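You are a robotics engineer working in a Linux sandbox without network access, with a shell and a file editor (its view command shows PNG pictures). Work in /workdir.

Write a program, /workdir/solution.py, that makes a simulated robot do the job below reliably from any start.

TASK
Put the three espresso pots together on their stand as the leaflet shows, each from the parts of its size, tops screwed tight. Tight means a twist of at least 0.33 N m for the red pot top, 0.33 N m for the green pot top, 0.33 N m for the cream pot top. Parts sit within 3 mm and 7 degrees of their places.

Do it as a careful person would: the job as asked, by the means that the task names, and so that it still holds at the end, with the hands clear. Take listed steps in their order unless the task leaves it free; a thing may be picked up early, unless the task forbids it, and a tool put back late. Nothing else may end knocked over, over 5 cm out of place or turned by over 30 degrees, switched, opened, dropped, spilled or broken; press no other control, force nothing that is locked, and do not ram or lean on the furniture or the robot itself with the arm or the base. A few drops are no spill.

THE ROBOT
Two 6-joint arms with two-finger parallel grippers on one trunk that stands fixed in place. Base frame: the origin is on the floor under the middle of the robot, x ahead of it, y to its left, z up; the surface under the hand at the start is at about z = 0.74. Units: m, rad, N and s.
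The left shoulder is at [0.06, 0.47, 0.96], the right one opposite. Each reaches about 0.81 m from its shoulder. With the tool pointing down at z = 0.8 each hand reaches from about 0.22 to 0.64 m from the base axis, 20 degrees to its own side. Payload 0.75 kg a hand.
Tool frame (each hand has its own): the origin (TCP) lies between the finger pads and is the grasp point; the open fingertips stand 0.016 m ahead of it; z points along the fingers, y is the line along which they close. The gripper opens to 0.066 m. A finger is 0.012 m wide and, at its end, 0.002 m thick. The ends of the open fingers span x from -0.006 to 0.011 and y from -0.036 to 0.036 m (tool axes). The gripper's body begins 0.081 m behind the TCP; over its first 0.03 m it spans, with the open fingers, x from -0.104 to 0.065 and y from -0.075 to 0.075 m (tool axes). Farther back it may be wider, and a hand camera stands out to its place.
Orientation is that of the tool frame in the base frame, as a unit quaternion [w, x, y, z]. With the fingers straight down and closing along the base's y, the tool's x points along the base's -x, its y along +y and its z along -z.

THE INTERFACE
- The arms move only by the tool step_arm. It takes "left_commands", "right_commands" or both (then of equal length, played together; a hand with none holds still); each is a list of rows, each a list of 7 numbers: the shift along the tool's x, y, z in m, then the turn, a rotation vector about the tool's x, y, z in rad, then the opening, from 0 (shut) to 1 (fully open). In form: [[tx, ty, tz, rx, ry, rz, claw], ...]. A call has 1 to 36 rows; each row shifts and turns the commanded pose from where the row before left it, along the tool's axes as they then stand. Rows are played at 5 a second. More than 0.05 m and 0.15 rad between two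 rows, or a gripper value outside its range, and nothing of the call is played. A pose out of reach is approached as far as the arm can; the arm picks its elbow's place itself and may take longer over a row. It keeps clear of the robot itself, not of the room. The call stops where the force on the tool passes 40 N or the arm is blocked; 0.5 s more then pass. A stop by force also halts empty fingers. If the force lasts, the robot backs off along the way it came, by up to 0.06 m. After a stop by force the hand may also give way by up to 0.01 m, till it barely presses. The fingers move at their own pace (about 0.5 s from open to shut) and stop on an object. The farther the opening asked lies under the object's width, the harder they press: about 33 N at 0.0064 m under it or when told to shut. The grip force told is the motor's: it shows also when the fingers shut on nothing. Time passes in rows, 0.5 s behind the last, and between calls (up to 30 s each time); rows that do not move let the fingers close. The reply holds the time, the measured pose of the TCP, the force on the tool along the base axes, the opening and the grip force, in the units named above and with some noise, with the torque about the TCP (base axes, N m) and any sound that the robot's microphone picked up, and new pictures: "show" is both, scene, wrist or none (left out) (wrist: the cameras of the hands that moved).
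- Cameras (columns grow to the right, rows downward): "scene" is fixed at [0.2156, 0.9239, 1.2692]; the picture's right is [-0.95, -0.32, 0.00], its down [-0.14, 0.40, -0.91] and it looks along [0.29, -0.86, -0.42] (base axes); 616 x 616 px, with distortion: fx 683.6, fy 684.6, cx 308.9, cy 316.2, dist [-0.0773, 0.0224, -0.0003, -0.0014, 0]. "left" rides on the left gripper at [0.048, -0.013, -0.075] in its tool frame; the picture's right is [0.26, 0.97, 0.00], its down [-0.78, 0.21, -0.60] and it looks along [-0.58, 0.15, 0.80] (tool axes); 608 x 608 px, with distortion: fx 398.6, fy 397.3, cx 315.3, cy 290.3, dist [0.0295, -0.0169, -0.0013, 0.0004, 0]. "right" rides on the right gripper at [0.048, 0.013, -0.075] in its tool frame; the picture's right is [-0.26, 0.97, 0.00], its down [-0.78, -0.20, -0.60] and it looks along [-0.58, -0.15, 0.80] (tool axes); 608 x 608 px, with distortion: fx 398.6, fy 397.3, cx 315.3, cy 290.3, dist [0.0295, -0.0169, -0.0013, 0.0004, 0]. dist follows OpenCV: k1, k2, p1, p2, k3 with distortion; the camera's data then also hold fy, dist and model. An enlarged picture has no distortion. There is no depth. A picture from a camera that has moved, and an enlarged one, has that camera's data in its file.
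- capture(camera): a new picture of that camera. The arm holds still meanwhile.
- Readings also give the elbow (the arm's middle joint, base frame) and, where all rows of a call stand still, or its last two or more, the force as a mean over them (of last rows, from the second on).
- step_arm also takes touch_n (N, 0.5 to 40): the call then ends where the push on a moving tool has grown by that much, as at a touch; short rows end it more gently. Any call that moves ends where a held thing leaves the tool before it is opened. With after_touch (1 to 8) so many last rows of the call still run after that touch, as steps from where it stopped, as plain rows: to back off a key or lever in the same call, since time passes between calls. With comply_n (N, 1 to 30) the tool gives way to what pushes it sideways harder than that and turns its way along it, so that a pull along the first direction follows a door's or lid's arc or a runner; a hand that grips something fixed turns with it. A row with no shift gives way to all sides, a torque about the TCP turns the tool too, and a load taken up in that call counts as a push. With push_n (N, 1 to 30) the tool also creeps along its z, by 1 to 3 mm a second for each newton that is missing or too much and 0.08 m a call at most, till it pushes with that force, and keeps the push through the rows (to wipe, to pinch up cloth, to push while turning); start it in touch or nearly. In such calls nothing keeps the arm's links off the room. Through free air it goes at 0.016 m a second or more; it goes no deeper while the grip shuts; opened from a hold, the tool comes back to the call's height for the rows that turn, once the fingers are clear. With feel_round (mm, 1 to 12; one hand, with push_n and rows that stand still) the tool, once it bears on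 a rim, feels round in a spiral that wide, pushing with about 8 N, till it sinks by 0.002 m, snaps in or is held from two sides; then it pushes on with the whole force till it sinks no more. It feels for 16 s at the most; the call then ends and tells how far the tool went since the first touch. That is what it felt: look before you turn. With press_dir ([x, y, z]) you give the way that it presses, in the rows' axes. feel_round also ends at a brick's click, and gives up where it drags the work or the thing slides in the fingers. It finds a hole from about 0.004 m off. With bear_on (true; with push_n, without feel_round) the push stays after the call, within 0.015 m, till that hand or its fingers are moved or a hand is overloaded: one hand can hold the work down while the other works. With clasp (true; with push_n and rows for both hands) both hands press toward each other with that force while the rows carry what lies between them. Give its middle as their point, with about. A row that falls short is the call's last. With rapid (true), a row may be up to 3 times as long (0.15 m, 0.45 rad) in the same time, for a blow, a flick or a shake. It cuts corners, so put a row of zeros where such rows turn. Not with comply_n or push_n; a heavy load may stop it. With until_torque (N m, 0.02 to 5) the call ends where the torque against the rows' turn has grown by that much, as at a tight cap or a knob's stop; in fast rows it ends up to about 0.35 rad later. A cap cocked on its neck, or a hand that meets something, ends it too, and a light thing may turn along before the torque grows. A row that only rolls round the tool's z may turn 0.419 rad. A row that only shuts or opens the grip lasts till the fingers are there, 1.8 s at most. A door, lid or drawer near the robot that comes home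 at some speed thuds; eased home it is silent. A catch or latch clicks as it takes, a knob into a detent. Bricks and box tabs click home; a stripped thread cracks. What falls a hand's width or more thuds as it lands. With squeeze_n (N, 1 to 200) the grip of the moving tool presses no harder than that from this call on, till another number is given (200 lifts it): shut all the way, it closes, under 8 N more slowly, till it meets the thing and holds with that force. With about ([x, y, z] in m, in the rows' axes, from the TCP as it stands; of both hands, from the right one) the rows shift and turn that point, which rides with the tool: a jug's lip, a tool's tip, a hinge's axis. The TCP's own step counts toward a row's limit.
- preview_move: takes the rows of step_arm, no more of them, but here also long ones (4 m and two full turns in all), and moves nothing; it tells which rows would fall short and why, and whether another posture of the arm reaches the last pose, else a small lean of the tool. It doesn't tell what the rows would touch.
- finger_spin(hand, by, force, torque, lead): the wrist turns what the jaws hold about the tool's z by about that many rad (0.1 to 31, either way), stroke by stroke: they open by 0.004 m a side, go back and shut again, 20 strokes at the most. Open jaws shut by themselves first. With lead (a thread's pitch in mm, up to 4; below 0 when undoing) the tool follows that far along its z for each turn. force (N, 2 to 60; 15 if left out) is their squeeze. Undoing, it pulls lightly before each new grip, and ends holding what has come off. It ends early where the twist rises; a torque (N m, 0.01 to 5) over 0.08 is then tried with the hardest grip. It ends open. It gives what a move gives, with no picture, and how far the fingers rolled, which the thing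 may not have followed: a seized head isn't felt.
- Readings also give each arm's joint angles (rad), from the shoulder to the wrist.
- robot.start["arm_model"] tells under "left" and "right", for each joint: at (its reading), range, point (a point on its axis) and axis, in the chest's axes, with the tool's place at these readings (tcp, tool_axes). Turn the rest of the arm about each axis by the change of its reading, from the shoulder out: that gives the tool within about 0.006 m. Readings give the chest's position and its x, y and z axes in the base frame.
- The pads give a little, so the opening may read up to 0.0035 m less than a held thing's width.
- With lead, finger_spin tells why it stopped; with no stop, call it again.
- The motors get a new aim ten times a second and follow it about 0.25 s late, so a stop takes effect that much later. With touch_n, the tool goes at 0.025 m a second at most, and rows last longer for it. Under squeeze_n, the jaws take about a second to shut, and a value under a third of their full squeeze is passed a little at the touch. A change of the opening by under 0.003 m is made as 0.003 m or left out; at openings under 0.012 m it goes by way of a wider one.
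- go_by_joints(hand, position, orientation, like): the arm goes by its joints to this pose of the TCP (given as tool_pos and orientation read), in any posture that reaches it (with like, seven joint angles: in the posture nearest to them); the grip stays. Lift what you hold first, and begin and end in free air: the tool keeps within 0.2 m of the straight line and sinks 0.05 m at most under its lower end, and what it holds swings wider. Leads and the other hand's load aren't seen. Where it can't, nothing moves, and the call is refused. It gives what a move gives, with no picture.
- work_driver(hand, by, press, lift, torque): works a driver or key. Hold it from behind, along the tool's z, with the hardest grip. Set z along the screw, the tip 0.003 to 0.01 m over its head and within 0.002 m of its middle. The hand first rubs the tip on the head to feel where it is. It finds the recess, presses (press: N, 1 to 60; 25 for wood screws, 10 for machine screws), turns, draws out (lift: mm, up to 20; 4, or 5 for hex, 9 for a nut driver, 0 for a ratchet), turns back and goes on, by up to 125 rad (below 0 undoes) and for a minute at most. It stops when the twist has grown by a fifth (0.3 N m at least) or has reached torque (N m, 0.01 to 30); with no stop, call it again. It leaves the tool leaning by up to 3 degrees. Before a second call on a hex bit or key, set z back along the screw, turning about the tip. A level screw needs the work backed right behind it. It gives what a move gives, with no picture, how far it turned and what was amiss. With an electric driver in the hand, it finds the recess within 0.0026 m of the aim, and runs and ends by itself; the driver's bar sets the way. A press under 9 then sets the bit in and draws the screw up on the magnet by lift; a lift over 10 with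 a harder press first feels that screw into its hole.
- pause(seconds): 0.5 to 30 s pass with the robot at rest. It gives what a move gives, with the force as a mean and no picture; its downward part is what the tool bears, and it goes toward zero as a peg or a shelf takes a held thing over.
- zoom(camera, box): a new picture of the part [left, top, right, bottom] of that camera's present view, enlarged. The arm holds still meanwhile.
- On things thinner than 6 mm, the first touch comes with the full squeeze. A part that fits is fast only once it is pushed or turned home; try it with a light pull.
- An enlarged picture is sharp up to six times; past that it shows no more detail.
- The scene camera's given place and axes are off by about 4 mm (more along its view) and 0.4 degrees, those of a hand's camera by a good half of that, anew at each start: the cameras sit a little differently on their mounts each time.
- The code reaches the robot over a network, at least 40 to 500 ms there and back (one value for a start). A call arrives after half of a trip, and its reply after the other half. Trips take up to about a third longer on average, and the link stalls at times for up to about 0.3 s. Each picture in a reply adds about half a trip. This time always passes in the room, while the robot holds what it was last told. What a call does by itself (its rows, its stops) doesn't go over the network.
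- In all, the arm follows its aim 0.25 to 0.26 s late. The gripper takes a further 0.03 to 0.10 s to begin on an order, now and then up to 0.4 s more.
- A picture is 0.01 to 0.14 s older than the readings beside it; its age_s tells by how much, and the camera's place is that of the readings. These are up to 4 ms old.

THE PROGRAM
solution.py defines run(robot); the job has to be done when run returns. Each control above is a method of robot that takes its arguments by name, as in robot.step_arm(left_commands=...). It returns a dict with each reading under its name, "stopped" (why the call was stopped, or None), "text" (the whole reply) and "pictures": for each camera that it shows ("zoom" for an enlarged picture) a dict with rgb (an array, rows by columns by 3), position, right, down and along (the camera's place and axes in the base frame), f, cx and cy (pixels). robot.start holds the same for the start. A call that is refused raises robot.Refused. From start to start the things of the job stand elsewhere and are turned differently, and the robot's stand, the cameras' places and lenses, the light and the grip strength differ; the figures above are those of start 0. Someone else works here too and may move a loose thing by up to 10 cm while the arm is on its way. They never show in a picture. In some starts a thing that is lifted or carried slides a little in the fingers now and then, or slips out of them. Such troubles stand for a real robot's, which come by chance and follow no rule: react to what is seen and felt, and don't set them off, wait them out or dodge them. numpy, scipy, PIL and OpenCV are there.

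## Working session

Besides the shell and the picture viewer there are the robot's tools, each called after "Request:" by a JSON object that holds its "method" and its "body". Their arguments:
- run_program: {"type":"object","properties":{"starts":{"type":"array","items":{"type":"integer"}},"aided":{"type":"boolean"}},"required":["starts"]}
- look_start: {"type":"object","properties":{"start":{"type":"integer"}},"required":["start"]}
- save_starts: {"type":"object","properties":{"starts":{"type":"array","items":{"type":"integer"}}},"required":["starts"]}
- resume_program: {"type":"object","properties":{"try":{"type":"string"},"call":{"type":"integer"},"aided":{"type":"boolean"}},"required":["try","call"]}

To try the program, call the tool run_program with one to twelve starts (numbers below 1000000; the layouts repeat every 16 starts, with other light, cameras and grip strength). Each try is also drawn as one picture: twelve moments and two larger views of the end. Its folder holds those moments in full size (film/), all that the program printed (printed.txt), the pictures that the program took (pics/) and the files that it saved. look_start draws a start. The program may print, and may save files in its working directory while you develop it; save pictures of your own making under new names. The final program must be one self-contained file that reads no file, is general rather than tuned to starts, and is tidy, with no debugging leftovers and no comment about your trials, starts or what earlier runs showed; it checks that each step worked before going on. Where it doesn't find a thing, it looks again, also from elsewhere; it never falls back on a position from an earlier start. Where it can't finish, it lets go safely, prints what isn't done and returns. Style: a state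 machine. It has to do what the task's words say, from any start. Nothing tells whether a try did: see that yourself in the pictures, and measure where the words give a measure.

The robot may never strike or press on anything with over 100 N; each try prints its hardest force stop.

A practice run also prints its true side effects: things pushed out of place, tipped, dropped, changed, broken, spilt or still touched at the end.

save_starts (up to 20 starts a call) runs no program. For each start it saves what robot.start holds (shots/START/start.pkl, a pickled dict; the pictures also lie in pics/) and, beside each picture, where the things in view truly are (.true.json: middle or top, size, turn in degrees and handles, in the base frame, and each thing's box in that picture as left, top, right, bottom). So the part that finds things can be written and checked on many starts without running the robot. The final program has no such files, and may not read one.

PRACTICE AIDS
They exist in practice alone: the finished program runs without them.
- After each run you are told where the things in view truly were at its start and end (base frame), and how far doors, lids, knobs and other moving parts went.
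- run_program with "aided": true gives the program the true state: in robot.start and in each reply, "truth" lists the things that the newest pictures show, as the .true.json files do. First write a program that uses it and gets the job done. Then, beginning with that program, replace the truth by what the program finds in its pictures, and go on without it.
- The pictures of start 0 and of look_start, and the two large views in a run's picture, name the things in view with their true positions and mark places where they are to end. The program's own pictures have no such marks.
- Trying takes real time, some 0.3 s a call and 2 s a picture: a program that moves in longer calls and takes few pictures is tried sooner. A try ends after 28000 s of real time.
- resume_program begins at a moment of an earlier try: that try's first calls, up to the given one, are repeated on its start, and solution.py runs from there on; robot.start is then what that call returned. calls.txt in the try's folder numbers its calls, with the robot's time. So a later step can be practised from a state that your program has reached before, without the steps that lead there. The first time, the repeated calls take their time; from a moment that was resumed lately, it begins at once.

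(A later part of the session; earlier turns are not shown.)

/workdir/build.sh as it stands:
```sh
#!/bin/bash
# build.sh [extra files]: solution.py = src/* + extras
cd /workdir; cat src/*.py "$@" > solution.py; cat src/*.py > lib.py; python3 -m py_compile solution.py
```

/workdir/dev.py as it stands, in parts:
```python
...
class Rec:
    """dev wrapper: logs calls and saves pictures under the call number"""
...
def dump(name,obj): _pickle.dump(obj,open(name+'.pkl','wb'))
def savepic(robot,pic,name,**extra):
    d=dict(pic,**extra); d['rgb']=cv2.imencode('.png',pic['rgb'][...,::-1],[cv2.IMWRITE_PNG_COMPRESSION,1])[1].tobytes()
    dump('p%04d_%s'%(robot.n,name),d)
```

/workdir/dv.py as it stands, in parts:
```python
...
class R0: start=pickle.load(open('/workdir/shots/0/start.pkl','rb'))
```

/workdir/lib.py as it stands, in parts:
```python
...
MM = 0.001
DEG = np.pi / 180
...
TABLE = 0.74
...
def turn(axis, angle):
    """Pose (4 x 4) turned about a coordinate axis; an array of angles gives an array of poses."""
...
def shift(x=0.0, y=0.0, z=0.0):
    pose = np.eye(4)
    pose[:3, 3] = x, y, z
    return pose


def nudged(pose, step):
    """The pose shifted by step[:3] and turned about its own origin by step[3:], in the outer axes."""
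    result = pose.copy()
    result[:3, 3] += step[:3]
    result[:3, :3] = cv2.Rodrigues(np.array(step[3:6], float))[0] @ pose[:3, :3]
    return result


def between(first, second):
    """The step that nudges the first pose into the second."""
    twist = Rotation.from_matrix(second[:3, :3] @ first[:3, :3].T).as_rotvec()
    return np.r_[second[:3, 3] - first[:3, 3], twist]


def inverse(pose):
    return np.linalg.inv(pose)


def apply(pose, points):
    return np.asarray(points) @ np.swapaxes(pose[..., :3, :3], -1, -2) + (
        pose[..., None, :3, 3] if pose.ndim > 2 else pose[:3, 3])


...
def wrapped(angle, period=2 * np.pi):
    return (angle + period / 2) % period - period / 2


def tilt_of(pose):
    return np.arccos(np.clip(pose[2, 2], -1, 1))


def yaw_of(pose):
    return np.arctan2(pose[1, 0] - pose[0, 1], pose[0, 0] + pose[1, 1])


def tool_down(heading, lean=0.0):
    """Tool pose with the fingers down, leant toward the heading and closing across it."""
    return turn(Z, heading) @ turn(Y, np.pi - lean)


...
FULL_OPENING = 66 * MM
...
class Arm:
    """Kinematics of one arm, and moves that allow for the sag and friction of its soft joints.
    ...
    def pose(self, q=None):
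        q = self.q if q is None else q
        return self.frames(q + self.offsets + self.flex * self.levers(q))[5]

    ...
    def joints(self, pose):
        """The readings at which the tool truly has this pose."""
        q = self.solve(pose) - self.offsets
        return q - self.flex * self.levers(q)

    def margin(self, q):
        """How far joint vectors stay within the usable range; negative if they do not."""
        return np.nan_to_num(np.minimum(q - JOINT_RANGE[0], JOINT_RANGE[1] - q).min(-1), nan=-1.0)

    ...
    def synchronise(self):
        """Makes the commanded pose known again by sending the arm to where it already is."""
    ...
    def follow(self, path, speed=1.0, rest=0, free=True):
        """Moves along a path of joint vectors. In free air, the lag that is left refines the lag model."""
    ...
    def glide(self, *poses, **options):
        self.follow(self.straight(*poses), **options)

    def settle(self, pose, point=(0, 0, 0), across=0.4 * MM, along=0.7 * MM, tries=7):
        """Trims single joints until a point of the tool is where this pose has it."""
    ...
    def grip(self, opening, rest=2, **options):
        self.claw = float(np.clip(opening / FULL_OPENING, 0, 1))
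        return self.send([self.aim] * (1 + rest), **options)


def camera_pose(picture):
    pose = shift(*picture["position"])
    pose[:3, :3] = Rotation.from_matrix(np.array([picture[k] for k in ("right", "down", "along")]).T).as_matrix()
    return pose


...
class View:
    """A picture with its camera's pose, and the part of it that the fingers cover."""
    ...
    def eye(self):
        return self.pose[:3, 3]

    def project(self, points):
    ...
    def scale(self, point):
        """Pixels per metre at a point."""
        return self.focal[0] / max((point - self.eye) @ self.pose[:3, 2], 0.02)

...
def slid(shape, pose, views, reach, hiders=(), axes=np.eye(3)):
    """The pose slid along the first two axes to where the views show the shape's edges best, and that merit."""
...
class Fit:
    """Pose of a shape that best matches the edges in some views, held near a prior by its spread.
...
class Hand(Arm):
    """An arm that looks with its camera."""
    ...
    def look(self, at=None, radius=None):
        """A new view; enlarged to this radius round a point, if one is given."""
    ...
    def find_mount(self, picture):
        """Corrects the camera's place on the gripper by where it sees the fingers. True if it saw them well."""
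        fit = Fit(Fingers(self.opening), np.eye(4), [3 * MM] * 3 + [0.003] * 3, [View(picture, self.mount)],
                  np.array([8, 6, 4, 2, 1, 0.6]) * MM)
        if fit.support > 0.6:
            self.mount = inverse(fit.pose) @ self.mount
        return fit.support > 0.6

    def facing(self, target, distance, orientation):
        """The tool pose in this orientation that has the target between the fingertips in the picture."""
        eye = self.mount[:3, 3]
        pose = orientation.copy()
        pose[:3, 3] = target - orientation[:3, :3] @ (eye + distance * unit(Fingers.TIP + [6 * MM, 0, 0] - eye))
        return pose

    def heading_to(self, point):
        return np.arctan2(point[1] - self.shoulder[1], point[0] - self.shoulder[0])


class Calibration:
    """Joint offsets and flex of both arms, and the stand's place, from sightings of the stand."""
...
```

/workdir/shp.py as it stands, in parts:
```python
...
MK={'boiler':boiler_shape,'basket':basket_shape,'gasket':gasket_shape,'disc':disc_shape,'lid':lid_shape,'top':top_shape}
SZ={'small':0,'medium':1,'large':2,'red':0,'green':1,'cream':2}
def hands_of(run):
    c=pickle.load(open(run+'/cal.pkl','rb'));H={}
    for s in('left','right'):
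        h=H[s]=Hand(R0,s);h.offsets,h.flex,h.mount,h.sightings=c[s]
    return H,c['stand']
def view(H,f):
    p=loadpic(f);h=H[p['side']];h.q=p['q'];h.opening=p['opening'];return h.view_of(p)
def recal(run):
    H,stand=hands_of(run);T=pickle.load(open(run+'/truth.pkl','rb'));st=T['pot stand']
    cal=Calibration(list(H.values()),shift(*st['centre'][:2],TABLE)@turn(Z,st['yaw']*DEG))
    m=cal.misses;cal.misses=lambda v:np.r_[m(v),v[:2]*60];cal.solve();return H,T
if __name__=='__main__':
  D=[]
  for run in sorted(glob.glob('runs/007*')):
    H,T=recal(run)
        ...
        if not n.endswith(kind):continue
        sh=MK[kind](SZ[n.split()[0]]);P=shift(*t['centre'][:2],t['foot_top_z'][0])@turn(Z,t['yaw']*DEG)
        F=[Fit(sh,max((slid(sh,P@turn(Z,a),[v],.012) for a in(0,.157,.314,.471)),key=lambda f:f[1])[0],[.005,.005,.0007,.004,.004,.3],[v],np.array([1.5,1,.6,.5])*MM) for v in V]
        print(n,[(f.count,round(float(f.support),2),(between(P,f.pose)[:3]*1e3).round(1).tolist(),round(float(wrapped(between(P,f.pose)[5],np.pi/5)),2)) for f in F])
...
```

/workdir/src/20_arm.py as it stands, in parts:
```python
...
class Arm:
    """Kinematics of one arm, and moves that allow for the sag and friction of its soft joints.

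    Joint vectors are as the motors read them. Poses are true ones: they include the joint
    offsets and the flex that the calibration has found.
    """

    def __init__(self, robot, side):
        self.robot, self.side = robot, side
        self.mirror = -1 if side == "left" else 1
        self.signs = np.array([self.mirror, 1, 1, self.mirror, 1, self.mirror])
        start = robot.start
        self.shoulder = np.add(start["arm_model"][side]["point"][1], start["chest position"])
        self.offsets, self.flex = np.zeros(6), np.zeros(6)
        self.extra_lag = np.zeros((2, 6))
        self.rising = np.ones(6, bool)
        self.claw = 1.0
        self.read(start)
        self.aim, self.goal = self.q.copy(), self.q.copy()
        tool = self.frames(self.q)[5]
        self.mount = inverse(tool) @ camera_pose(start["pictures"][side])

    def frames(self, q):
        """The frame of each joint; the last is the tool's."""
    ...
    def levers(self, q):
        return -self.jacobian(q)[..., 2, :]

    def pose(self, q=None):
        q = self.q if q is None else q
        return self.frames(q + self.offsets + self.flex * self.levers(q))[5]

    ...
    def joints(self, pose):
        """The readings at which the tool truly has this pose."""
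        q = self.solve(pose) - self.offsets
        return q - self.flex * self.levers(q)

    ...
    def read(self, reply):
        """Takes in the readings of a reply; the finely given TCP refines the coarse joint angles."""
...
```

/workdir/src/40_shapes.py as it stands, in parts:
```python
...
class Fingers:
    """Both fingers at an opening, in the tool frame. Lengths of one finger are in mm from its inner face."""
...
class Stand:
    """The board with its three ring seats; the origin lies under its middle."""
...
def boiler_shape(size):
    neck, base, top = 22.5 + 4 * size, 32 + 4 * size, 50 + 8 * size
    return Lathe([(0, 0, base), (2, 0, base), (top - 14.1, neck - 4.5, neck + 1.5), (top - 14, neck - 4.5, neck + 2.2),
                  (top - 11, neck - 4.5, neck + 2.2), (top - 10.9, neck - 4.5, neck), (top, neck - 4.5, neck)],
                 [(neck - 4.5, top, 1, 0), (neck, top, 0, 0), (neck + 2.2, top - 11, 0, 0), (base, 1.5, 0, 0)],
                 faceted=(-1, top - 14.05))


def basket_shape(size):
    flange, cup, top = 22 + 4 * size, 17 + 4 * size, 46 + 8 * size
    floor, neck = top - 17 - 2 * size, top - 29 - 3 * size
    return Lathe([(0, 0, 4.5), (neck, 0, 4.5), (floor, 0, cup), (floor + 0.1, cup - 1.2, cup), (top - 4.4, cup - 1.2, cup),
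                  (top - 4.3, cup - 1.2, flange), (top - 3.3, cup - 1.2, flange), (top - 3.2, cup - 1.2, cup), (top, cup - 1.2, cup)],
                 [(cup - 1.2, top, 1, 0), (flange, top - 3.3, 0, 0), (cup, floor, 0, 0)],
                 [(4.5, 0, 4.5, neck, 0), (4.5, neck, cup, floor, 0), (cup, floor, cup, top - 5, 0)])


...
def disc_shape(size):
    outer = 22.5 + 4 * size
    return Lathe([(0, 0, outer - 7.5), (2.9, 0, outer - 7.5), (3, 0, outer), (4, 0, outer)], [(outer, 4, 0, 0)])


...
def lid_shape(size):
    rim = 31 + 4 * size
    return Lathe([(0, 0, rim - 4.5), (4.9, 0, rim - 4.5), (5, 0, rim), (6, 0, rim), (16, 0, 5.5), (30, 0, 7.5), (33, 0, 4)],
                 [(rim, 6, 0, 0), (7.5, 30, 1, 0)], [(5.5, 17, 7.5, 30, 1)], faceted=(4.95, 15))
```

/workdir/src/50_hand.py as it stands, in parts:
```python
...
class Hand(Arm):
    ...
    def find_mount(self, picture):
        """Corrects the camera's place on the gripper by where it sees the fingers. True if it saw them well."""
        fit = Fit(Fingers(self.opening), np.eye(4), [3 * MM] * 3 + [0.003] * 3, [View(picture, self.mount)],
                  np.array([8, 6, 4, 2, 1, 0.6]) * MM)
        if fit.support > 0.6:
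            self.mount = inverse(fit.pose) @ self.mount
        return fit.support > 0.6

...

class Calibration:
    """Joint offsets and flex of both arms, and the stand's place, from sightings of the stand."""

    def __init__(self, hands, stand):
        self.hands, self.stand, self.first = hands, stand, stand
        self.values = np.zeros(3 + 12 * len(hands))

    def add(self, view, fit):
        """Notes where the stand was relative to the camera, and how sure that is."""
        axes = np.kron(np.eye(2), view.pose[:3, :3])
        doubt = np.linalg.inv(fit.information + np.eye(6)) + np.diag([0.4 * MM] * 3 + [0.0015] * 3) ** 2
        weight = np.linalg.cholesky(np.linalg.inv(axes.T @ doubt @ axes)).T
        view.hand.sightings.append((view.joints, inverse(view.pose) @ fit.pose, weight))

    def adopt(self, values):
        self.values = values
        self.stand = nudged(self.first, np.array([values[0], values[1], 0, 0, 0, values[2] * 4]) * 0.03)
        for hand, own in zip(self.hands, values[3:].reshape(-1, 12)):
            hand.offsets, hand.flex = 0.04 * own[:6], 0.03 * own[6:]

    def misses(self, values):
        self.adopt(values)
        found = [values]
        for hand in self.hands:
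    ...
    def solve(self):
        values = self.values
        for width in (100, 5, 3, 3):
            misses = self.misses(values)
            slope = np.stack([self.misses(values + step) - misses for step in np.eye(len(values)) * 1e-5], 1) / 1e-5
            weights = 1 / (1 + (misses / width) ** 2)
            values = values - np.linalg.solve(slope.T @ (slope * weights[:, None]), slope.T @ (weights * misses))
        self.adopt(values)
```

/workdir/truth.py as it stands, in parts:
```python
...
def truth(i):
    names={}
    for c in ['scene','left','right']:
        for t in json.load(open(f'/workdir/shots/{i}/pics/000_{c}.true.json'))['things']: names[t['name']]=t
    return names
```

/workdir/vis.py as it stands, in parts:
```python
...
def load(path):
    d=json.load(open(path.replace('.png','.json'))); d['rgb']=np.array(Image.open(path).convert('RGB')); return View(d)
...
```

```bash
cd /workdir && cat > cal3.py <<'E'
from shp import *
import lib
np.set_printoptions(precision=1)
if not os.path.exists('cal3.pkl'):
  out={}
  for run in sorted(glob.glob('runs/007*')):
    H,stand=hands_of(run);T=pickle.load(open(run+'/truth.pkl','rb'));st=T['pot stand'];S=shift(*st['centre'][:2],TABLE)@turn(Z,st['yaw']*DEG)
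    pts={s:[] for s in H}
    for n,t in T.items():
        k=n.split()[-1]
        if k not in('gasket','basket','boiler','disc') or t['tilt']>3:continue
        sh=MK[k](SZ[n.split()[0]]);P=shift(*(stand-S)[:3,3])@shift(*t['centre'][:2],t['foot_top_z'][0])@turn(Z,t['yaw']*DEG+.314)
        for f in sorted(glob.glob(run+'/p*'+n.replace(' ','_')+'.pkl')):
            v=view(H,f);F=Fit(sh,slid(sh,P,[v],.012)[0],[.005,.005,.003,.004,.004,.1],[v],np.array([1.5,1,.6,.5])*MM)
            if F.support>.4:pts[v.hand.side].append((v.joints,(inverse(v.pose)@F.pose)[:3,3],np.r_[t['centre'][:2],t['foot_top_z'][0]]))
    for s in H:out[run[-6:],s]=(H[s].mount,H[s].sightings,pts[s],S)
  pickle.dump(out,open('cal3.pkl','wb'))
D=pickle.load(open('cal3.pkl','rb'))
L0=(lib.UPPER_ARM,lib.FOREARM,lib.HAND)
for name,use in(('offs+flex',[]),('base xyz',[0,1,2]),('base xy',[0,1]),('links',[5,6,7]),('base+tilt',[0,1,2,3,4]),('base+links',[0,1,2,5,6,7]),('base+mount',[0,1,2,8,9,10,11,12,13])):
    print(name)
    for key,(mount,sg,pts,S) in D.items():
        h=Hand(R0,key[1]);J,seen,W=map(np.array,zip(*sg));Jp,Pc,Pt=map(np.array,zip(*pts))
        sc=np.array([8,8,8,8,8,5,5,5,2,2,2,4,4,4])*1e-3*np.isin(range(14),use)
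        def res(z):
            h.offsets=z[:6]*.04;h.flex=z[6:12]*.02;e=z[12:26]*sc
            lib.UPPER_ARM,lib.FOREARM,lib.HAND=np.array(L0)+e[5:8]
            B=nudged(shift(*h.shoulder),np.r_[e[:5],0])@shift(*-h.shoulder);M=nudged(np.eye(4),e[8:14])@mount
            ex=inverse(B@h.pose(J)@M)@nudged(S,np.array([z[26]*3e-4,z[27]*3e-4,0,0,0,z[28]*.005]))
            tw=Rotation.from_matrix(seen[:,:3,:3]@np.swapaxes(ex[:,:3,:3],1,2)).as_rotvec()
            C=B@h.pose(Jp)@M
            return np.r_[z,(W@np.c_[seen[:,:3,3]-ex[:,:3,3],tw][...,None]).ravel(),((np.einsum('nij,nj->ni',C[:,:3,:3],Pc)+C[:,:3,3]-Pt)/[7e-4,7e-4,1e-3]).ravel()]
        r=least_squares(res,np.zeros(29));z=r.x
        print('  ',key,len(Jp),round(2*r.cost,1),z[:6]*40,z[7:11]*20,(z[12:26]*sc*1e3)[use])
E
python3 cal3.py
```

```text
offs+flex
   ('start0', 'left') 4 154.4 [ -9.  -15.3  21.1  -1.7 -37.  -58.5] [  6.  -17.3   2.3 -21.3] []
   ('start0', 'right') 7 687.6 [ 23.3 -60.7  61.  -32.5 -73.  -10.3] [ 65.3 -70.9  11.2 -27. ] []
   ('start2', 'left') 4 55.8 [-5.2 -5.9  9.   4.9 -8.9 11.9] [  7.3 -28.9  -1.8 -15.3] []
   ('start2', 'right') 8 63.6 [-12.7  -5.3   5.3  21.8   6.3  12. ] [  4.5  -6.3 -11.    2.1] []
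   ('start5', 'left') 4 83.0 [ 19.6  24.5 -24.5 -25.   48.7  -7.4] [-32.3  18.4 -17.1  26.9] []
   ('start5', 'right') 8 60.1 [ 14.8  -3.6   3.7 -41.6   3.   41.8] [  5.7 -20.6  -4.3  10.4] []
base xyz
   ('start0', 'left') 4 27.6 [  5.5  14.4 -16.   -1.3 -27.1 -55.3] [-15.5  -2.1  -0.7  10.6] [-10.8  -1.6  -0.8]
   ('start0', 'right') 7 82.7 [  4.3   6.3  -9.9 -33.  -62.3 -16. ] [ 2.3  0.6 -1.7  5.3] [-16.3   3.    2.6]
   ('start2', 'left') 4 17.7 [  2.    9.4 -10.6   5.   -3.8  13.4] [ -7.7 -11.9  -1.5   2. ] [-5.  -1.1 -0.6]
   ('start2', 'right') 8 39.2 [-7.7 -3.8 11.7 21.9  3.  13.3] [  2.2  -9.6 -15.5  -9.2] [ 2.9 -1.   1.8]
   ('start5', 'left') 4 37.1 [  9.2   9.9  -3.6 -25.4  43.6  -9.7] [-17.7  -2.3 -17.9  13.2] [6.2 2.  1. ]
   ('start5', 'right') 8 40.2 [ 12.4   1.6   2.8 -41.9   1.   42.1] [-1.3 -9.7 -4.3  7.2] [-0.2  1.7  1.5]
base xy
   ('start0', 'left') 4 27.9 [  5.7  17.9 -17.3  -1.3 -27.7 -55.4] [-18.2  -1.6  -2.4  10.7] [-11.   -1.5]
   ('start0', 'right') 7 89.4 [  4.3  -6.3  -5.8 -32.9 -59.9 -16.2] [14.2 -3.8  5.8  4.2] [-15.9   3.1]
   ('start2', 'left') 4 18.1 [  2.1  12.2 -11.6   5.   -4.3  13.4] [-10.1 -10.9  -3.1   1.9] [-5.2 -1. ]
   ('start2', 'right') 8 41.5 [ -7.5 -12.6  14.8  21.9   4.5  13.3] [  9.7 -11.8 -11.3 -10.3] [ 3.3 -0.8]
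   ('start5', 'left') 4 38.0 [  9.1   4.9  -1.7 -25.5  44.5  -9.6] [-13.1  -4.3 -15.4  12.6] [6.5 1.9]
   ('start5', 'right') 8 41.8 [ 12.4  -6.8   5.5 -41.8   2.3  41.8] [  6.4 -12.   -0.5   6.1] [0.1 1.9]
links
   ('start0', 'left') 4 88.4 [ -9.   -9.8  13.8  -1.6 -35.4 -57.3] [  5.  -30.2  14.8  -3. ] [-2.5 -2.   0.4]
   ('start0', 'right') 7 495.9 [ 23.3 -31.2  47.2 -32.6 -71.2 -12.2] [  40.3 -102.7    5.7   13.5] [-4.4 -3.8 -2.9]
   ('start2', 'left') 4 46.1 [-5.1 -2.6  4.6  4.9 -7.9 12.4] [  3.1 -27.1   5.5  -2.7] [-1.  -0.8  0.4]
   ('start2', 'right') 8 55.8 [-12.8   0.3   5.3  21.9   6.1  12.3] [ -1.7  -6.  -20.3  -6.5] [ 0.8  0.2 -0.9]
   ('start5', 'left') 4 71.1 [ 19.6  19.1 -18.  -25.1  49.   -7.7] [-23.6   7.5 -27.9  13.8] [ 0.5  1.4 -0.8]
   ('start5', 'right') 8 52.6 [ 14.8  -2.    2.1 -41.5   3.   42. ] [ 0.8 -7.2 -3.8  5.3] [1.  0.3 0.2]
base+tilt
   ('start0', 'left') 4 26.8 [  5.1  19.6 -16.3  -1.6 -27.6 -55.7] [-16.   -2.9   3.9  10.7] [-10.7  -1.3  -0.4  -2.9  -2.9]
   ('start0', 'right') 7 76.3 [  4.6  10.  -11.2 -34.4 -63.  -17.6] [3.1 2.3 3.  1.6] [-16.1   2.4   3.3   3.6   0.1]
   ('start2', 'left') 4 14.3 [  1.8  16.  -12.9   5.8  -4.1  14.5] [-8.2 -9.3  5.8 -0.2] [-5.  -0.5 -0.1 -4.5 -1.6]
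   ('start2', 'right') 8 31.2 [-7.9 11.9  8.1 23.8  1.9 15. ] [-4.3 -8.5 -7.4 -3.5] [ 2.2 -1.6  2.7  4.6 -7.6]
   ('start5', 'left') 4 33.7 [  9.   16.4  -5.2 -24.2  43.1  -8.4] [-18.    0.1  -9.7   9.8] [ 6.3  2.5  1.4 -5.1 -1.7]
   ('start5', 'right') 8 27.6 [ 13.1   1.9   2.8 -44.3   0.7  39.4] [ 1.4 -8.8  1.6  1.8] [0.5 1.2 2.1 3.9 2.7]
base+links
   ('start0', 'left') 4 26.7 [  5.1  13.  -13.2  -1.3 -28.4 -55.4] [-12.4  -8.2   0.1  10. ] [-10.1  -2.    0.2  -0.9  -0.1   0. ]
   ('start0', 'right') 7 81.8 [  4.4   8.   -9.6 -33.  -62.3 -16. ] [ 0.9 -3.8 -3.5  6.5] [-15.9   3.1   2.4  -0.4  -0.3  -0.5]
   ('start2', 'left') 4 17.5 [  2.1   9.  -10.8   5.   -2.8  13.4] [ -7.4 -12.9  -3.4  -0.2] [-5.2 -1.  -1.4  0.3  0.1 -0.4]
   ('start2', 'right') 8 38.9 [-7.6 -3.3 12.2 21.9  2.4 13.3] [  2.3 -11.4 -15.2  -8. ] [ 3.2 -0.9  2.2 -0.4 -0.1 -0. ]
   ('start5', 'left') 4 35.8 [  9.1   7.5  -0.1 -25.5  42.9  -9.7] [-13.2 -11.1 -20.2  14.8] [ 6.5  1.8  1.7 -0.8  0.3 -0.1]
   ('start5', 'right') 8 39.5 [ 12.3   1.4   1.8 -41.8   0.2  42.1] [-1.7 -3.8  0.6  9.3] [-0.4  1.6  2.5  0.1  0.1  0.9]
base+mount
   ('start0', 'left') 4 19.8 [  5.5  16.5 -16.3  -2.2 -26.1 -53.6] [-17.4  -3.2   1.    6.7] [-10.4  -1.7  -0.6   0.4  -0.1  -0.1  -1.9  -2.1  -0.5]
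   ('start0', 'right') 7 61.7 [  5.2   6.6  -9.  -33.4 -60.9 -15.4] [ 2.8 -3.8 -3.8  8. ] [-15.3   2.9   2.    0.9   0.2  -0.8  -0.5  -3.   -0.2]
   ('start2', 'left') 4 15.1 [  2.1   9.3 -10.9   4.9  -2.8  13.3] [ -7.2 -12.7  -3.5   1.3] [-4.8 -1.2 -1.2  0.3 -0.1 -0.5 -0.2 -1.   0.1]
   ('start2', 'right') 8 23.4 [-7.8 -3.4 11.6 22.5  4.  11.3] [  1.9 -10.  -17.2  -3.9] [ 3.4 -0.7  1.4  0.8  0.1 -0.5  1.2 -2.   0.1]
   ('start5', 'left') 4 26.4 [  8.4  11.8  -3.2 -25.   44.8 -12.3] [-18.7  -4.8 -11.9  -0.2] [ 6.8  2.1  1.2  0.2 -0.2 -0.3  1.  -2.8 -0.1]
   ('start5', 'right') 8 32.0 [ 12.7   4.8   1.2 -42.    1.6  42.7] [-4.9 -5.8  2.   9.6] [ 0.3  1.8  2.6  0.5  0.1  0.5 -0.5 -2.6  0.4]
```

```bash
cd /workdir && python3 - <<'E'
p='src/20_arm.py';s=open(p).read()
s=s.replace("self.offsets, self.flex = np.zeros(6), np.zeros(6)","self.offsets, self.flex, self.base = np.zeros(6), np.zeros(6), np.eye(4)")
s=s.replace("return self.frames(q + self.offsets + self.flex * self.levers(q))[5]","return self.base @ self.frames(q + self.offsets + self.flex * self.levers(q))[5]")
s=s.replace("q = self.solve(pose) - self.offsets","q = self.solve(inverse(self.base) @ pose) - self.offsets")
s=s.replace("""Poses are true ones: they include the joint
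    offsets and the flex that the calibration has found.""","""Poses are true ones: they include the joint
    offsets, the flex and the base's misplacement that the calibration has found.""")
open(p,'w').write(s)
p='src/50_hand.py';s=open(p).read()
a=s.index("class Calibration:");b=s.index("    def add(self")
s=s[:a]+'''class Calibration:
    """The errors of both arms, and the stand's place, from sightings of the stand."""

    OFFSETS = [12, 12, 12, 40, 40, 40]
    FLEX = [10] * 6
    BASE = [10, 5, 2, 3, 3, 1]
    MOUNT = [0.5, 0.3, 0.4, 1.5, 2, 1]
    SPREAD = np.array([OFFSETS, FLEX, BASE, MOUNT]) * 1e-3
    USUAL_FLEX = np.array([0, -5, -8, -6, 4, 0]) * 1e-3

    def __init__(self, hands, stand):
        self.hands, self.stand, self.first = hands, stand, stand
        self.mounts = [hand.mount for hand in hands]
        self.values = np.zeros(3 + 24 * len(hands))

'''+s[b:]
s=s.replace('''        for hand, own in zip(self.hands, values[3:].reshape(-1, 12)):
            hand.offsets, hand.flex = 0.04 * own[:6], 0.03 * own[6:]
''','''        for hand, mount, own in zip(self.hands, self.mounts, values[3:].reshape(-1, 4, 6) * self.SPREAD):
            hand.offsets, hand.flex = own[0], own[1] + self.USUAL_FLEX
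            hand.base = nudged(shift(*hand.shoulder), own[2]) @ shift(*-hand.shoulder)
            hand.mount = nudged(np.eye(4), own[3]) @ mount
''')
s=s.replace("            weights = 1 / (1 + (misses / width) ** 2)\n","            weights = np.where(np.arange(len(misses)) < len(values), 1, 1 / (1 + (misses / width) ** 2))\n")
s=s.replace("[3 * MM] * 3 + [0.003] * 3, [View(picture, self.mount)],\n                  np.array([8, 6, 4, 2, 1, 0.6]) * MM)","[4 * MM] * 3 + [0.003] * 3, [view],\n                  np.array([5, 4, 3, 2, 1, 0.6]) * MM, start=start)")
s=s.replace("        fit = Fit(Fingers(self.opening), np.eye(4),","        fingers, view = Fingers(self.opening), View(picture, self.mount)\n        start = slid(fingers, np.eye(4), [view], 12 * MM)[0]\n        fit = Fit(fingers, np.eye(4),")
open(p,'w').write(s)
p='shp.py';s=open(p).read()
s=s.replace("m=cal.misses;cal.misses=lambda v:np.r_[m(v),v[:2]*60];cal.solve();return H,T","cal.solve();G=cal.first@inverse(cal.stand)\n    for h in H.values():h.base=G@h.base\n    return H,T")
s=s.replace("[.005,.005,.0007,.004,.004,.3]","[.005,.005,.001,.002,.002,.3]")
open(p,'w').write(s)
p='src/40_shapes.py';s=open(p).read()
s=s.replace("(neck + 2.2, top - 11, 0, 0), (base, 1.5, 0, 0)]","(neck + 2.4, top - 10.6, 0, 0), (base, 1.5, 0, 0)]").replace("(top - 14, neck - 4.5, neck + 2.2),\n                  (top - 11, neck - 4.5, neck + 2.2), (top - 10.9,","(top - 14, neck - 4.5, neck + 2.4),\n                  (top - 10.6, neck - 4.5, neck + 2.4), (top - 10.5,")
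s=s.replace("(5, 0, rim), (6, 0, rim), (16, 0, 5.5)","(5, 0, rim), (7.5, 0, rim), (16, 0, 5.5)").replace("(rim, 6, 0, 0)","(rim, 7.5, 0, 0)")
open(p,'w').write(s)
E
./build.sh; python3 shp.py boiler basket gasket disc lid | sed 's/ pot//;s/ coffee//'
```

```text
small boiler [(179, 0.63, [-0.2, 0.1, 1.6], -0.3), (179, 0.61, [0.2, -0.0, 1.7], -0.3)]
large boiler [(170, 0.57, [-0.7, -0.0, 1.4], -0.3), (170, 0.54, [-0.4, -0.2, 1.4], -0.31)]
medium boiler [(171, 0.44, [-0.6, -0.3, 1.5], -0.01), (171, 0.49, [0.1, 0.3, 1.4], -0.31)]
large boiler [(170, 0.53, [0.1, -0.0, 0.6], -0.31), (169, 0.48, [-0.2, 0.9, 1.6], -0.2)]
small boiler [(172, 0.44, [-2.4, -0.1, 1.6], -0.17), (172, 0.55, [-1.5, 0.0, 0.2], 0.31)]
large boiler [(169, 0.54, [-1.8, -0.5, 0.0], -0.3), (170, 0.51, [-1.6, -1.0, 0.3], -0.31)]
boiler dr,dz per rim [[0.04, -0.1], [0.14, 0.61], [0.18, 0.58], [0.06, 0.36]] 0.7924806465918325
medium basket [(120, 0.5, [1.9, -0.1, 0.7], -0.16), (120, 0.62, [2.2, -0.6, 0.5], 0.16)]
small basket [(138, 0.53, [3.8, 2.7, 0.9], -0.16), (137, 0.57, [4.2, 1.7, 0.3], 0.16)]
basket dr,dz per rim [[0.0, 0.04], [0.17, -0.4], [0.0, 0.0]] 0.3422071192378683
medium gasket [(120, 0.86, [2.9, -0.2, 0.5], -0.0), (120, 0.85, [2.8, -0.4, 0.2], 0.0)]
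small gasket [(120, 0.86, [2.0, 0.1, 0.1], 0.0), (120, 0.85, [1.9, 0.1, 0.2], -0.16)]
large gasket [(120, 0.83, [1.1, -0.0, 0.4], 0.16), (120, 0.85, [1.0, 0.2, 0.4], 0.16)]
medium gasket [(120, 0.84, [3.9, -0.2, 0.4], -0.16), (120, 0.85, [4.3, -0.3, 0.3], -0.16)]
gasket dr,dz per rim [[0.05, 0.08], [-0.04, -0.03]] 0.14439769385743934
small filter disc [(60, 0.79, [4.2, 0.1, -3.1], -0.16), (60, 0.79, [4.0, -2.7, -2.9], 0.31)]
large filter disc [(60, 0.84, [3.2, 0.2, -1.7], -0.0), (60, 0.84, [3.4, -2.1, -1.8], -0.16)]
medium filter disc [(60, 0.74, [1.1, 0.0, -0.8], 0.0), (60, 0.63, [1.6, -0.3, -0.6], 0.0)]
small filter disc [(60, 0.66, [4.1, -0.9, -0.7], -0.16), (60, 0.67, [4.4, -1.5, -1.2], -0.16)]
large filter disc [(60, 0.65, [3.2, -0.9, -0.6], -0.16), (60, 0.71, [3.6, -1.5, -0.6], 0.16)]
disc dr,dz per rim [[-0.03, -0.04]] 0.2460367535920524
red lid [(128, 0.56, [3.8, 0.3, 0.7], -0.3), (128, 0.56, [3.7, 0.5, 0.5], -0.3)]
green lid [(128, 0.55, [3.9, -0.5, 1.0], -0.31), (128, 0.51, [4.3, -0.4, 0.8], -0.31)]
cream lid [(128, 0.56, [1.8, -0.5, 1.4], -0.31), (128, 0.56, [2.2, -0.5, 1.3], 0.31)]
green lid [(126, 0.51, [4.7, -1.1, 1.3], -0.31), (126, 0.5, [5.3, -1.1, 0.9], -0.31)]
cream lid [(126, 0.69, [3.4, 0.5, 1.6], -0.31), (126, 0.57, [3.4, 0.7, 1.6], -0.31)]
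lid dr,dz per rim [[0.02, -0.04], [0.03, 0.89]] 0.2627459144508846
```

View /workdir/v/a.png

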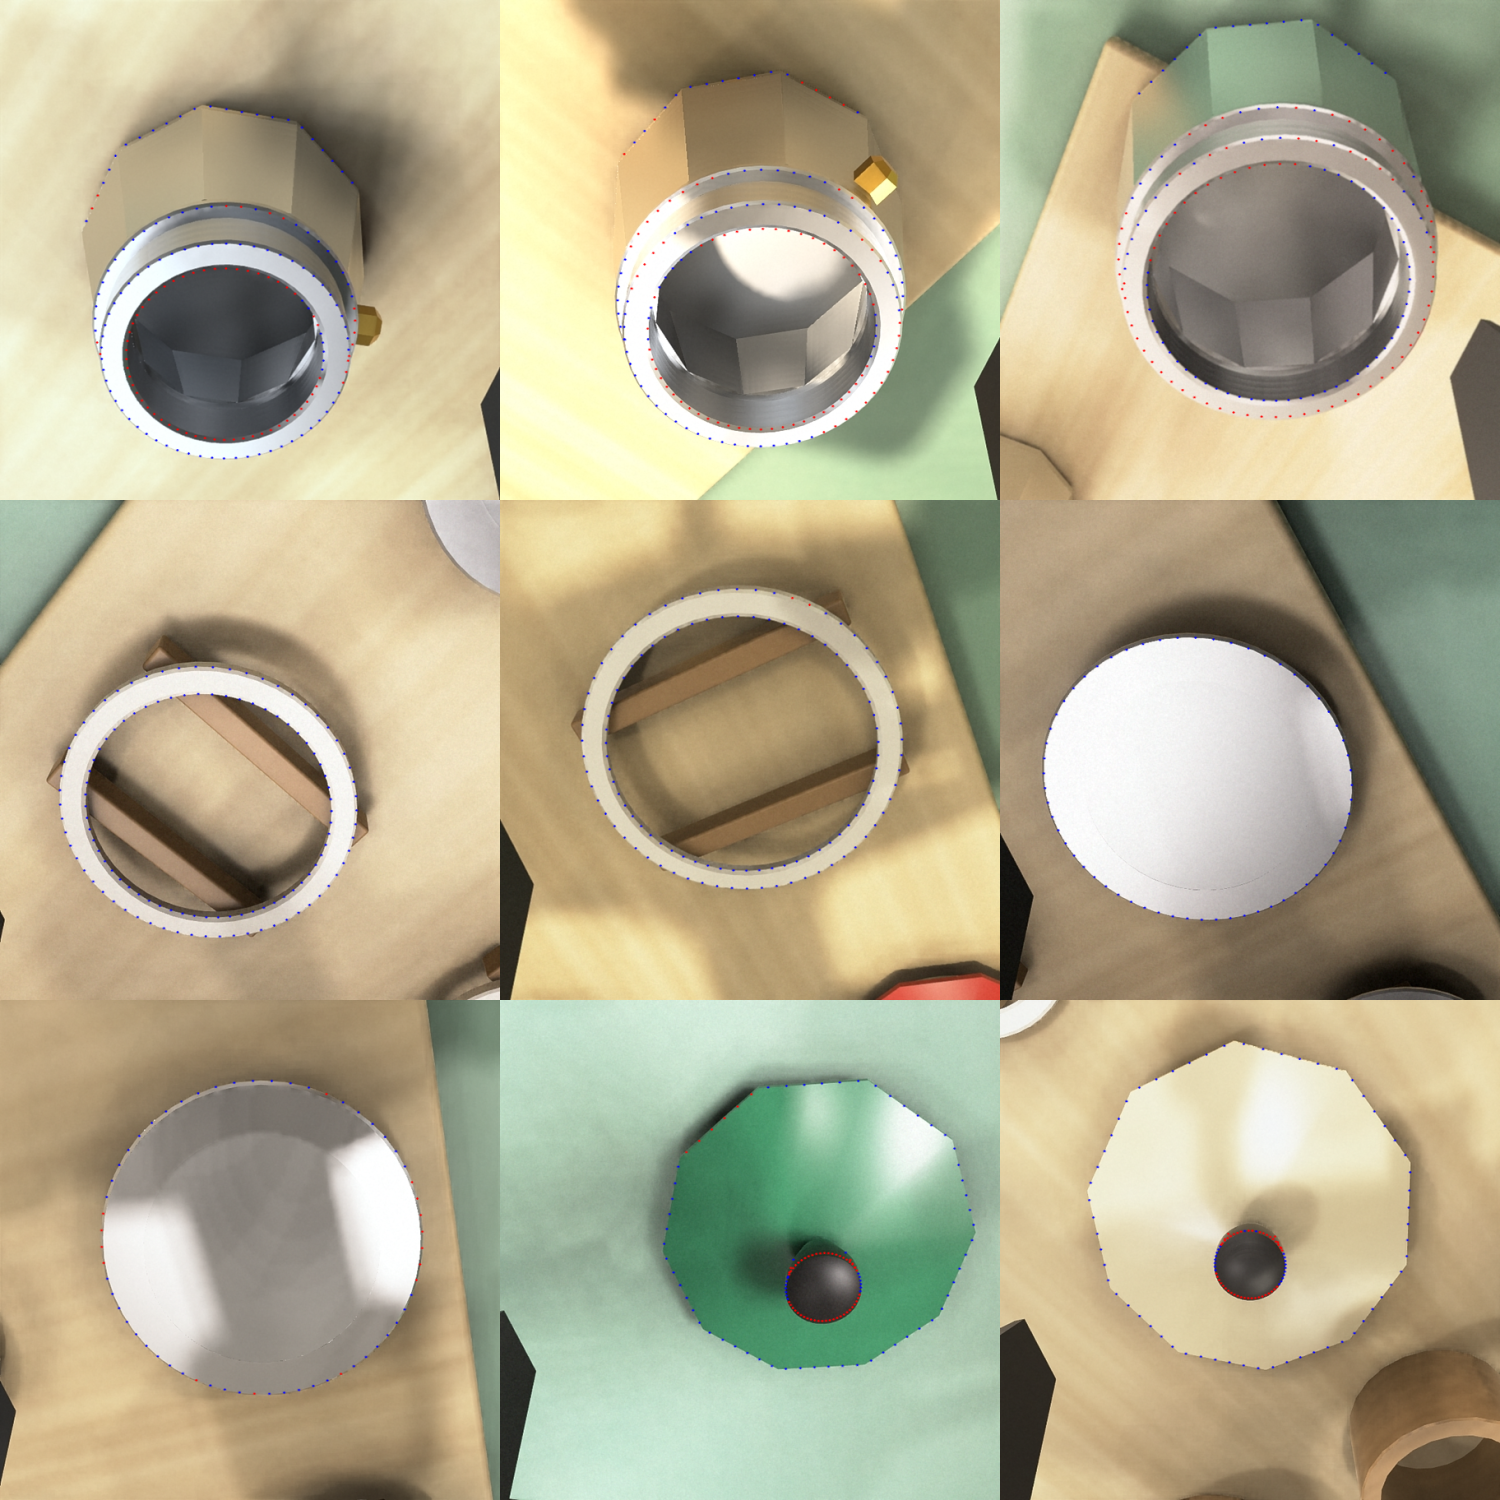

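```bash
cd /workdir && python3 - <<'E'
p='src/40_shapes.py';s=open(p).read()
s=s.replace("neck, base, top = 22.5 + 4 * size","neck, base, top = 22.8 + 4 * size").replace("(0, 0, base), (2, 0, base)","(0, 0, base), (2.5, 0, base)").replace("(base, 1.5, 0, 0)","(base, 2.5, 0, 0)")
s=s.replace("[(outer, 4, 0, 0)]","[(outer - 0.15, 4, 0, 0)]").replace("(7.5, 0, rim), (16, 0, 5.5), (30, 0, 7.5)","(8.3, 0, rim), (17, 0, 5.5), (31, 0, 7.6)").replace("[(rim, 7.5, 0, 0), (7.5, 30, 1, 0)], [(5.5, 17, 7.5, 30, 1)]","[(rim, 8.3, 0, 0), (7.6, 31, 1, 0)], [(5.5, 18, 7.6, 31, 1)]")
s=s.replace("(flange, top - 3.3, 0, 0), (cup, floor, 0, 0)]","(flange, top - 3.5, 0, 0), (cup, floor, 0, 0)]").replace("(top - 4.4, cup - 1.2, cup),\n                  (top - 4.3, cup - 1.2, flange), (top - 3.3, cup - 1.2, flange), (top - 3.2, cup - 1.2, cup)","(top - 4.6, cup - 1.2, cup),\n                  (top - 4.5, cup - 1.2, flange), (top - 3.5, cup - 1.2, flange), (top - 3.4, cup - 1.2, cup)")
open(p,'w').write(s)
E
cat >> dev.py <<'E'
import sys as _sys, copy as _copy
_send=Arm.send
def _logged(self,aims,**o):
    q0=self.q.copy()
    try: return _send(self,aims,**o)
    finally:
        with open('lag.jsonl','a') as f: f.write(_json.dumps([self.robot.n,self.side,len(aims),q0.tolist(),self.q.tolist(),self.aim.tolist(),self.goal.tolist(),self.rising.tolist(),self.opening])+'\n')
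Arm.send=_logged
_view_of=Hand.view_of
def _saved(self,p):
    v=_view_of(self,p); v.n=self.robot.n
    savepic(self.robot,p,self.side,side=self.side,q=self.q,opening=self.opening,pose=v.pose,tool=self.pose()); return v
Hand.view_of=_saved
class _P(_pickle.Pickler):
    def persistent_id(s,o):
        if isinstance(o,Rec): return 'robot'
        if isinstance(o,type) and globals().get(o.__name__) is o and o.__module__==__name__: return 'cls:'+o.__name__
        if callable(o) and getattr(o,'__module__',None)==__name__ and globals().get(getattr(o,'__name__','')) is o: return 'cls:'+o.__name__
def checkpoint(robot,state,name=''):
    _P(open('ck%04d%s.pkl'%(robot.n,name),'wb')).dump((robot.n,robot.truth,state))
def restore(robot,path):
    class U(_pickle.Unpickler):
        def persistent_load(s,i): return robot if i=='robot' else globals()[i[4:]]
    robot.n,robot.truth,state=U(open('/workdir/runs/'+path,'rb')).load(); return state
def mm(v): return np.round(np.asarray(v)*1e3,1).tolist()
def scenezoom(robot,at,r,name='scene'):
    p=robot.scene; v=View(p,camera_pose(p)); half=int(np.clip(r*v.scale(np.array(at)),51,300)); c,w=np.clip(v.project(np.array(at)),half,v.size-half).astype(int).tolist()
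    Z_=robot.zoom(camera='scene',box=[c-half,w-half,c+half,w+half])['pictures']['zoom']
    cv2.imwrite('z%04d_%s.png'%(robot.n,name),Z_['rgb'][...,::-1])
E
cat > expl.py <<'E'
SHAPES=dict(boiler=boiler_shape,basket=basket_shape,gasket=gasket_shape,disc=disc_shape,top=top_shape,lid=lid_shape)
SZ={'small':0,'medium':1,'large':2,'red':0,'green':1,'cream':2}
class Part:
    def __init__(s,kind,size,pose): s.kind,s.size,s.pose,s.shape=kind,size,pose,SHAPES[kind](size)
class X_:
    def __init__(s,robot):
        s.robot=robot; T=dict(robot.truth); s.scene=robot.start['pictures']['scene']
        s.hands=hands=[Hand(robot,x) for x in('left','right')]
        st=T['pot stand']; stand=shift(*st['centre'][:2],TABLE)@turn(Z,st['yaw']*DEG)
        for h in hands:
            h.synchronise(); s.park(h); h.find_mount(robot.capture(camera=h.side)['pictures'][h.side])
        cal=Calibration(hands,stand)
        for h in hands:
            az=h.heading_to(stand[:3,3])
            for k,(dist,lean,roll,side) in enumerate([(.33,0,0,0),(.25,.1,-1.,0),(.22,.4,-2.2,0),(.22,.35,0,.3),(.22,.35,0,-.3),(.25,.1,1.,0),(.22,.4,2.2,0)]):
                for extra in np.arange(0,.9,.05):
                    P=h.facing(cal.stand[:3,3],dist,tool_down(az,lean+extra)@turn(X,side)@turn(Z,roll))
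                    if h.margin(h.joints(P))>.08:break
                else: continue
                P[2,3]=max(P[2,3],.87)
                if h.margin(h.joints(P))<0: continue
                s.go(h,P); v=h.look()
                f=Fit(Stand(),slid(Stand(),cal.stand,[v],.03)[0],[.02]*3+[.06]*3,[v],np.array([10,7,5,3,2,1.5])*MM)
                if f.support>.45: cal.add(v,f);cal.solve()
                else: print('bad stand view',f.support)
            s.park(h)
        s.stand=cal.stand; G=cal.stand@inverse(stand); s.parts={}
        for n,t in T.items():
            if n!='pot stand':
                s.parts[n.split()[-1],SZ[n.split()[0]]]=Part(n.split()[-1],SZ[n.split()[0]],G@shift(*t['centre'][:2],t['foot_top_z'][0])@turn(Z,t['yaw']*DEG+.314))
    def go(s,h,P,rest=1): h.follow(np.linspace(h.goal,h.joints(P),20),rest=rest)
    def park(s,h): s.go(h,shift(.3,-h.mirror*.47,1.03)@tool_down(0),0)
    def seat(s,k): return s.stand@shift(*Stand.SEATS[k],Stand.DECK)
    def grasp(s,pose,height,heading,lean): return shift(*apply(pose,[0,0,height]))@tool_down(heading,lean)@shift(*-Fingers.TIP)
    def measure(s,h,part,reach=.012,spread=(.005,.005,.0007,.003,.003,.3),hiders=(),pose=None):
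        pose=part.pose if pose is None else pose
        v=h.look(apply(pose,[0,0,part.shape.height*.7]),part.shape.radius+.02)
        P=max((slid(part.shape,pose@turn(Z,a),[v],reach,hiders) for a in((0,.157,.314,.471) if part.kind in('boiler','top','lid') else(0,))),key=lambda f:f[1])[0]
        return Fit(part.shape,P,spread,[v],np.array([1.5,1,.6,.5])*MM,hiders)
    def held(s,h,part,v,spread=(.002,.0005,.002,.01,.05,.05)):
        T=h.pose();P=T@part.grip
        f=Fit(part.shape,P,spread,[v],np.array([3,2,1,.6,.5])*MM,axes=T[:3,:3])
        print('  held',v.n,'sup %.2f'%f.support,mm(between(part.grip,inverse(T)@f.pose)),'tilt %.1f'%(tilt_of(f.pose)/DEG),'open',mm(h.opening))
        part.grip=inverse(T)@f.pose
    def pick(s,h,part,height,width,lean,squeeze,heading=None):
        heading=h.heading_to(part.pose[:3,3]) if heading is None else heading
        h.claw=min(1,(width+.014)/FULL_OPENING)
        G=s.grasp(part.pose,height,heading,lean); over=part.shape.height-height
        s.go(h,shift(z=.92-G[2,3])@G,0); h.glide(shift(z=over+.03)@G,rest=1)
        f=s.measure(h,part); print(part.kind,part.size,'call',s.robot.n,'sup %.2f'%f.support,mm(between(part.pose,f.pose))); part.pose=f.pose
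        G=s.grasp(part.pose,height,heading,lean)
        h.glide(shift(z=over+.005)@G,speed=.4); h.settle(shift(z=over+.005)@G,Fingers.TIP,across=.001,along=.002)
        h.glide(G,speed=.15); h.settle(G,Fingers.TIP,across=.001,along=.0008)
        e=between(G,h.pose())
        h.grip(0,rest=0,squeeze_n=squeeze)
        part.grip=inverse(h.pose())@part.pose; c=apply(part.grip,[0,0,height]); part.grip=shift(y=-c[1])@part.grip
        print('  at',mm(e),'after',mm(between(G,h.pose())[:3]),'open',mm(h.opening),h.reply[h.side+'_grasp_force'])
        h.glide(shift(z=.02)@G,speed=.3); h.glide(shift(z=.93-G[2,3])@G)
    def tool_for(s,h,part,target,heading):
        P=shift(*target[:3,3])@inverse(part.grip); d=wrapped(heading-np.arctan2(-P[0,1],P[1,1]))
        return shift(*target[:3,3])@turn(Z,d)@inverse(part.grip)
    def lean_for(s,h,*points):
        for lean in np.arange(0,1,.05):
            if all(h.margin(h.joints(shift(*p)@shift(z=dz)@tool_down(h.heading_to(p),lean)))>.08 for p in points for dz in(0,.93-p[2])): return lean
E
cat > exp.py <<'E'
def run(robot):
    robot=Rec(robot); s=X_(robot); robot.scene=s.scene; checkpoint(robot,s)
    h=s.hands[0]
    for k in range(3):
        b=s.parts['boiler',k]; H=b.shape.height; seat=s.seat(k)
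        lean=s.lean_for(h,apply(b.pose,[0,0,H]),apply(seat,[0,0,H])); print('lean',lean)
        s.pick(h,b,H-.008+.004*np.sin(lean),.046+.008*k,lean,20)
        az=h.heading_to(seat[:3,3]); G=s.tool_for(h,b,seat,az)
        s.go(h,shift(z=.93-G[2,3])@G,0); h.glide(shift(z=.025)@G,speed=.5,rest=1)
        v=h.look(); s.held(h,b,v); b.pose=h.pose()@b.grip
        f=Fit(Stand(),s.stand,[.003,.003,.001,.002,.002,.01],[v],np.array([3,2,1,.8])*MM,[p for p in s.parts.values() if p.kind=='boiler'])
        seat=f.pose@shift(*Stand.SEATS[k],Stand.DECK); print('  stand',f.count,'%.2f'%f.support,mm(between(s.seat(k),seat)))
        G=s.tool_for(h,b,seat,az); pt=b.grip[:3,3]
        h.glide(shift(z=.0075)@G,speed=.3); ok=h.settle(shift(z=.0075)@G,pt,across=.0005,along=.0015)
        print('  above',ok,mm((h.pose()@b.grip)[:3,3]-seat[:3,3]))
        h.glide(shift(z=-.004)@G,speed=.12,free=False); print('  down',mm((h.pose()@b.grip)[:3,3]-seat[:3,3]),h.reply['left_force'])
        scenezoom(robot,apply(seat,[0,0,.03]),.07)
        h.grip(h.opening+.012,rest=0); h.glide(shift(z=.04)@G,speed=.4,rest=1)
        f=s.measure(h,b,pose=seat@turn(Z,yaw_of(inverse(seat)@G@b.grip)),spread=(.003,.003,.002,.05,.05,.3));b.pose=f.pose; print('  placed %.2f'%f.support,mm(b.pose[:3,3]-seat[:3,3]),'tilt %.1f'%(tilt_of(f.pose)/DEG))
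        h.glide(shift(z=.93-G[2,3])@G)
    s.park(h); checkpoint(robot,s)
E
./build.sh dev.py expl.py exp.py
```

```text
(no output)
```

Request:
{"method": "run_program", "body": {"starts": [13], "aided": true}}

```text
start 13: the program crashed; ended at 124 s after 83 calls; force stops 0; side effects: none; picture: runs/008_start13/film.png
truly, at the start (base frame, m): pot stand middle [0.473, 0.022, 0.749], turned -87.0 degrees; small pot boiler middle [0.474, 0.262, 0.773], turned -156.0 degrees; small coffee basket middle [0.569, -0.159, 0.763], turned -37.0 degrees; small gasket middle [0.408, -0.31, 0.757], turned -90.0 degrees; small filter disc middle [0.328, -0.398, 0.757], turned -90.0 degrees; red pot lid middle [0.695, -0.228, 0.756], turned -143.0 degrees; medium pot boiler middle [0.594, 0.216, 0.777], turned 3.0 degrees; medium coffee basket middle [0.493, -0.481, 0.767], turned 132.0 degrees; medium gasket middle [0.408, -0.398, 0.757], turned -90.0 degrees; medium filter disc middle [0.328, -0.222, 0.757], turned -90.0 degrees; green pot lid middle [0.329, -0.497, 0.756], turned 124.0 degrees; large pot boiler middle [0.313, 0.22, 0.781], turned 168.0 degrees; large coffee basket middle [0.57, -0.398, 0.78], turned -90.0 degrees; large gasket middle [0.408, -0.222, 0.757], turned -90.0 degrees; large filter disc middle [0.328, -0.31, 0.757], turned -90.0 degrees; cream pot lid middle [0.49, -0.31, 0.764], turned -90.0 degrees
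truly, at the end (base frame, m): pot stand middle [0.473, 0.022, 0.749], turned -87.0 degrees; small pot boiler middle [0.415, 0.092, 0.777], turned -175.0 degrees; small coffee basket middle [0.569, -0.159, 0.763], turned -37.0 degrees; small gasket middle [0.408, -0.31, 0.757], turned -90.0 degrees; small filter disc middle [0.328, -0.398, 0.757], turned -90.0 degrees; red pot lid middle [0.695, -0.228, 0.756], turned -143.0 degrees; medium pot boiler middle [0.423, -0.048, 0.781], turned -26.0 degrees; medium coffee basket middle [0.493, -0.481, 0.767], turned 132.0 degrees; medium gasket middle [0.408, -0.398, 0.757], turned -90.0 degrees; medium filter disc middle [0.328, -0.222, 0.757], turned -90.0 degrees; green pot lid middle [0.329, -0.497, 0.756], turned 124.0 degrees; large pot boiler middle [0.313, 0.22, 0.781], turned 168.0 degrees; large coffee basket middle [0.57, -0.398, 0.78], turned -90.0 degrees; large gasket middle [0.408, -0.222, 0.757], turned -90.0 degrees; large filter disc middle [0.328, -0.31, 0.757], turned -90.0 degrees; cream pot lid middle [0.49, -0.31, 0.764], turned -90.0 degrees
lean 0.0
boiler 0 call 39 sup 0.46 [-0.8, -1.1, 0.9, 0.4, 0.9, 12.9]
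  at [0.3, -0.7, -0.4, -1.8, -5.7, 2.2] after [-0.7, -0.4, -2.2] open 45.2 19.4
  held 47 sup 0.64 [0.4, -0.0, -0.3, -0.1, 8.6, 0.6] tilt 0.6 open 45.2
  stand 176 0.84 [-0.0, 0.1, 0.2, 0.2, -0.0, 0.8]
  above True [-0.2, 0.0, 7.9]
  down [1.5, -0.1, -0.6] [0.7, 0.3, 8.7]
  placed 0.46 [1.1, 0.4, 0.1] tilt 0.6
lean 0.30000000000000004
boiler 1 call 60 sup 0.54 [0.8, -0.8, 1.0, 0.3, -0.2, -63.4]
  at [0.6, -0.2, -0.0, 6.3, -5.8, 2.5] after [0.6, -0.0, 0.5] open 53.1 20.1
  held 71 sup 0.54 [-0.4, -0.0, -0.6, -1.4, 3.0, -10.4] tilt 0.2 open 53.1
  stand 63 0.67 [-0.2, -0.1, 0.4, -0.1, -0.4, -0.8]
  above True [-0.2, -0.3, 8.1]
  down [0.8, 0.1, -0.3] [3.8, -5.6, 9.3]
  placed 0.58 [-0.4, 0.8, 0.3] tilt 0.2
lean None
AttributeError: 'NoneType' object has no attribute 'sin'

The above exception was the direct cause of the following exception:

Traceback (most recent call last):
  File "solution.py", line 822, in run
    s.pick(h,b,H-.008+.004*np.sin(lean),.046+.008*k,lean,20)
                           ~~~~~~^^^^^^
TypeError: loop of ufunc does not support argument 0 of type NoneType which has no callable sin method
```

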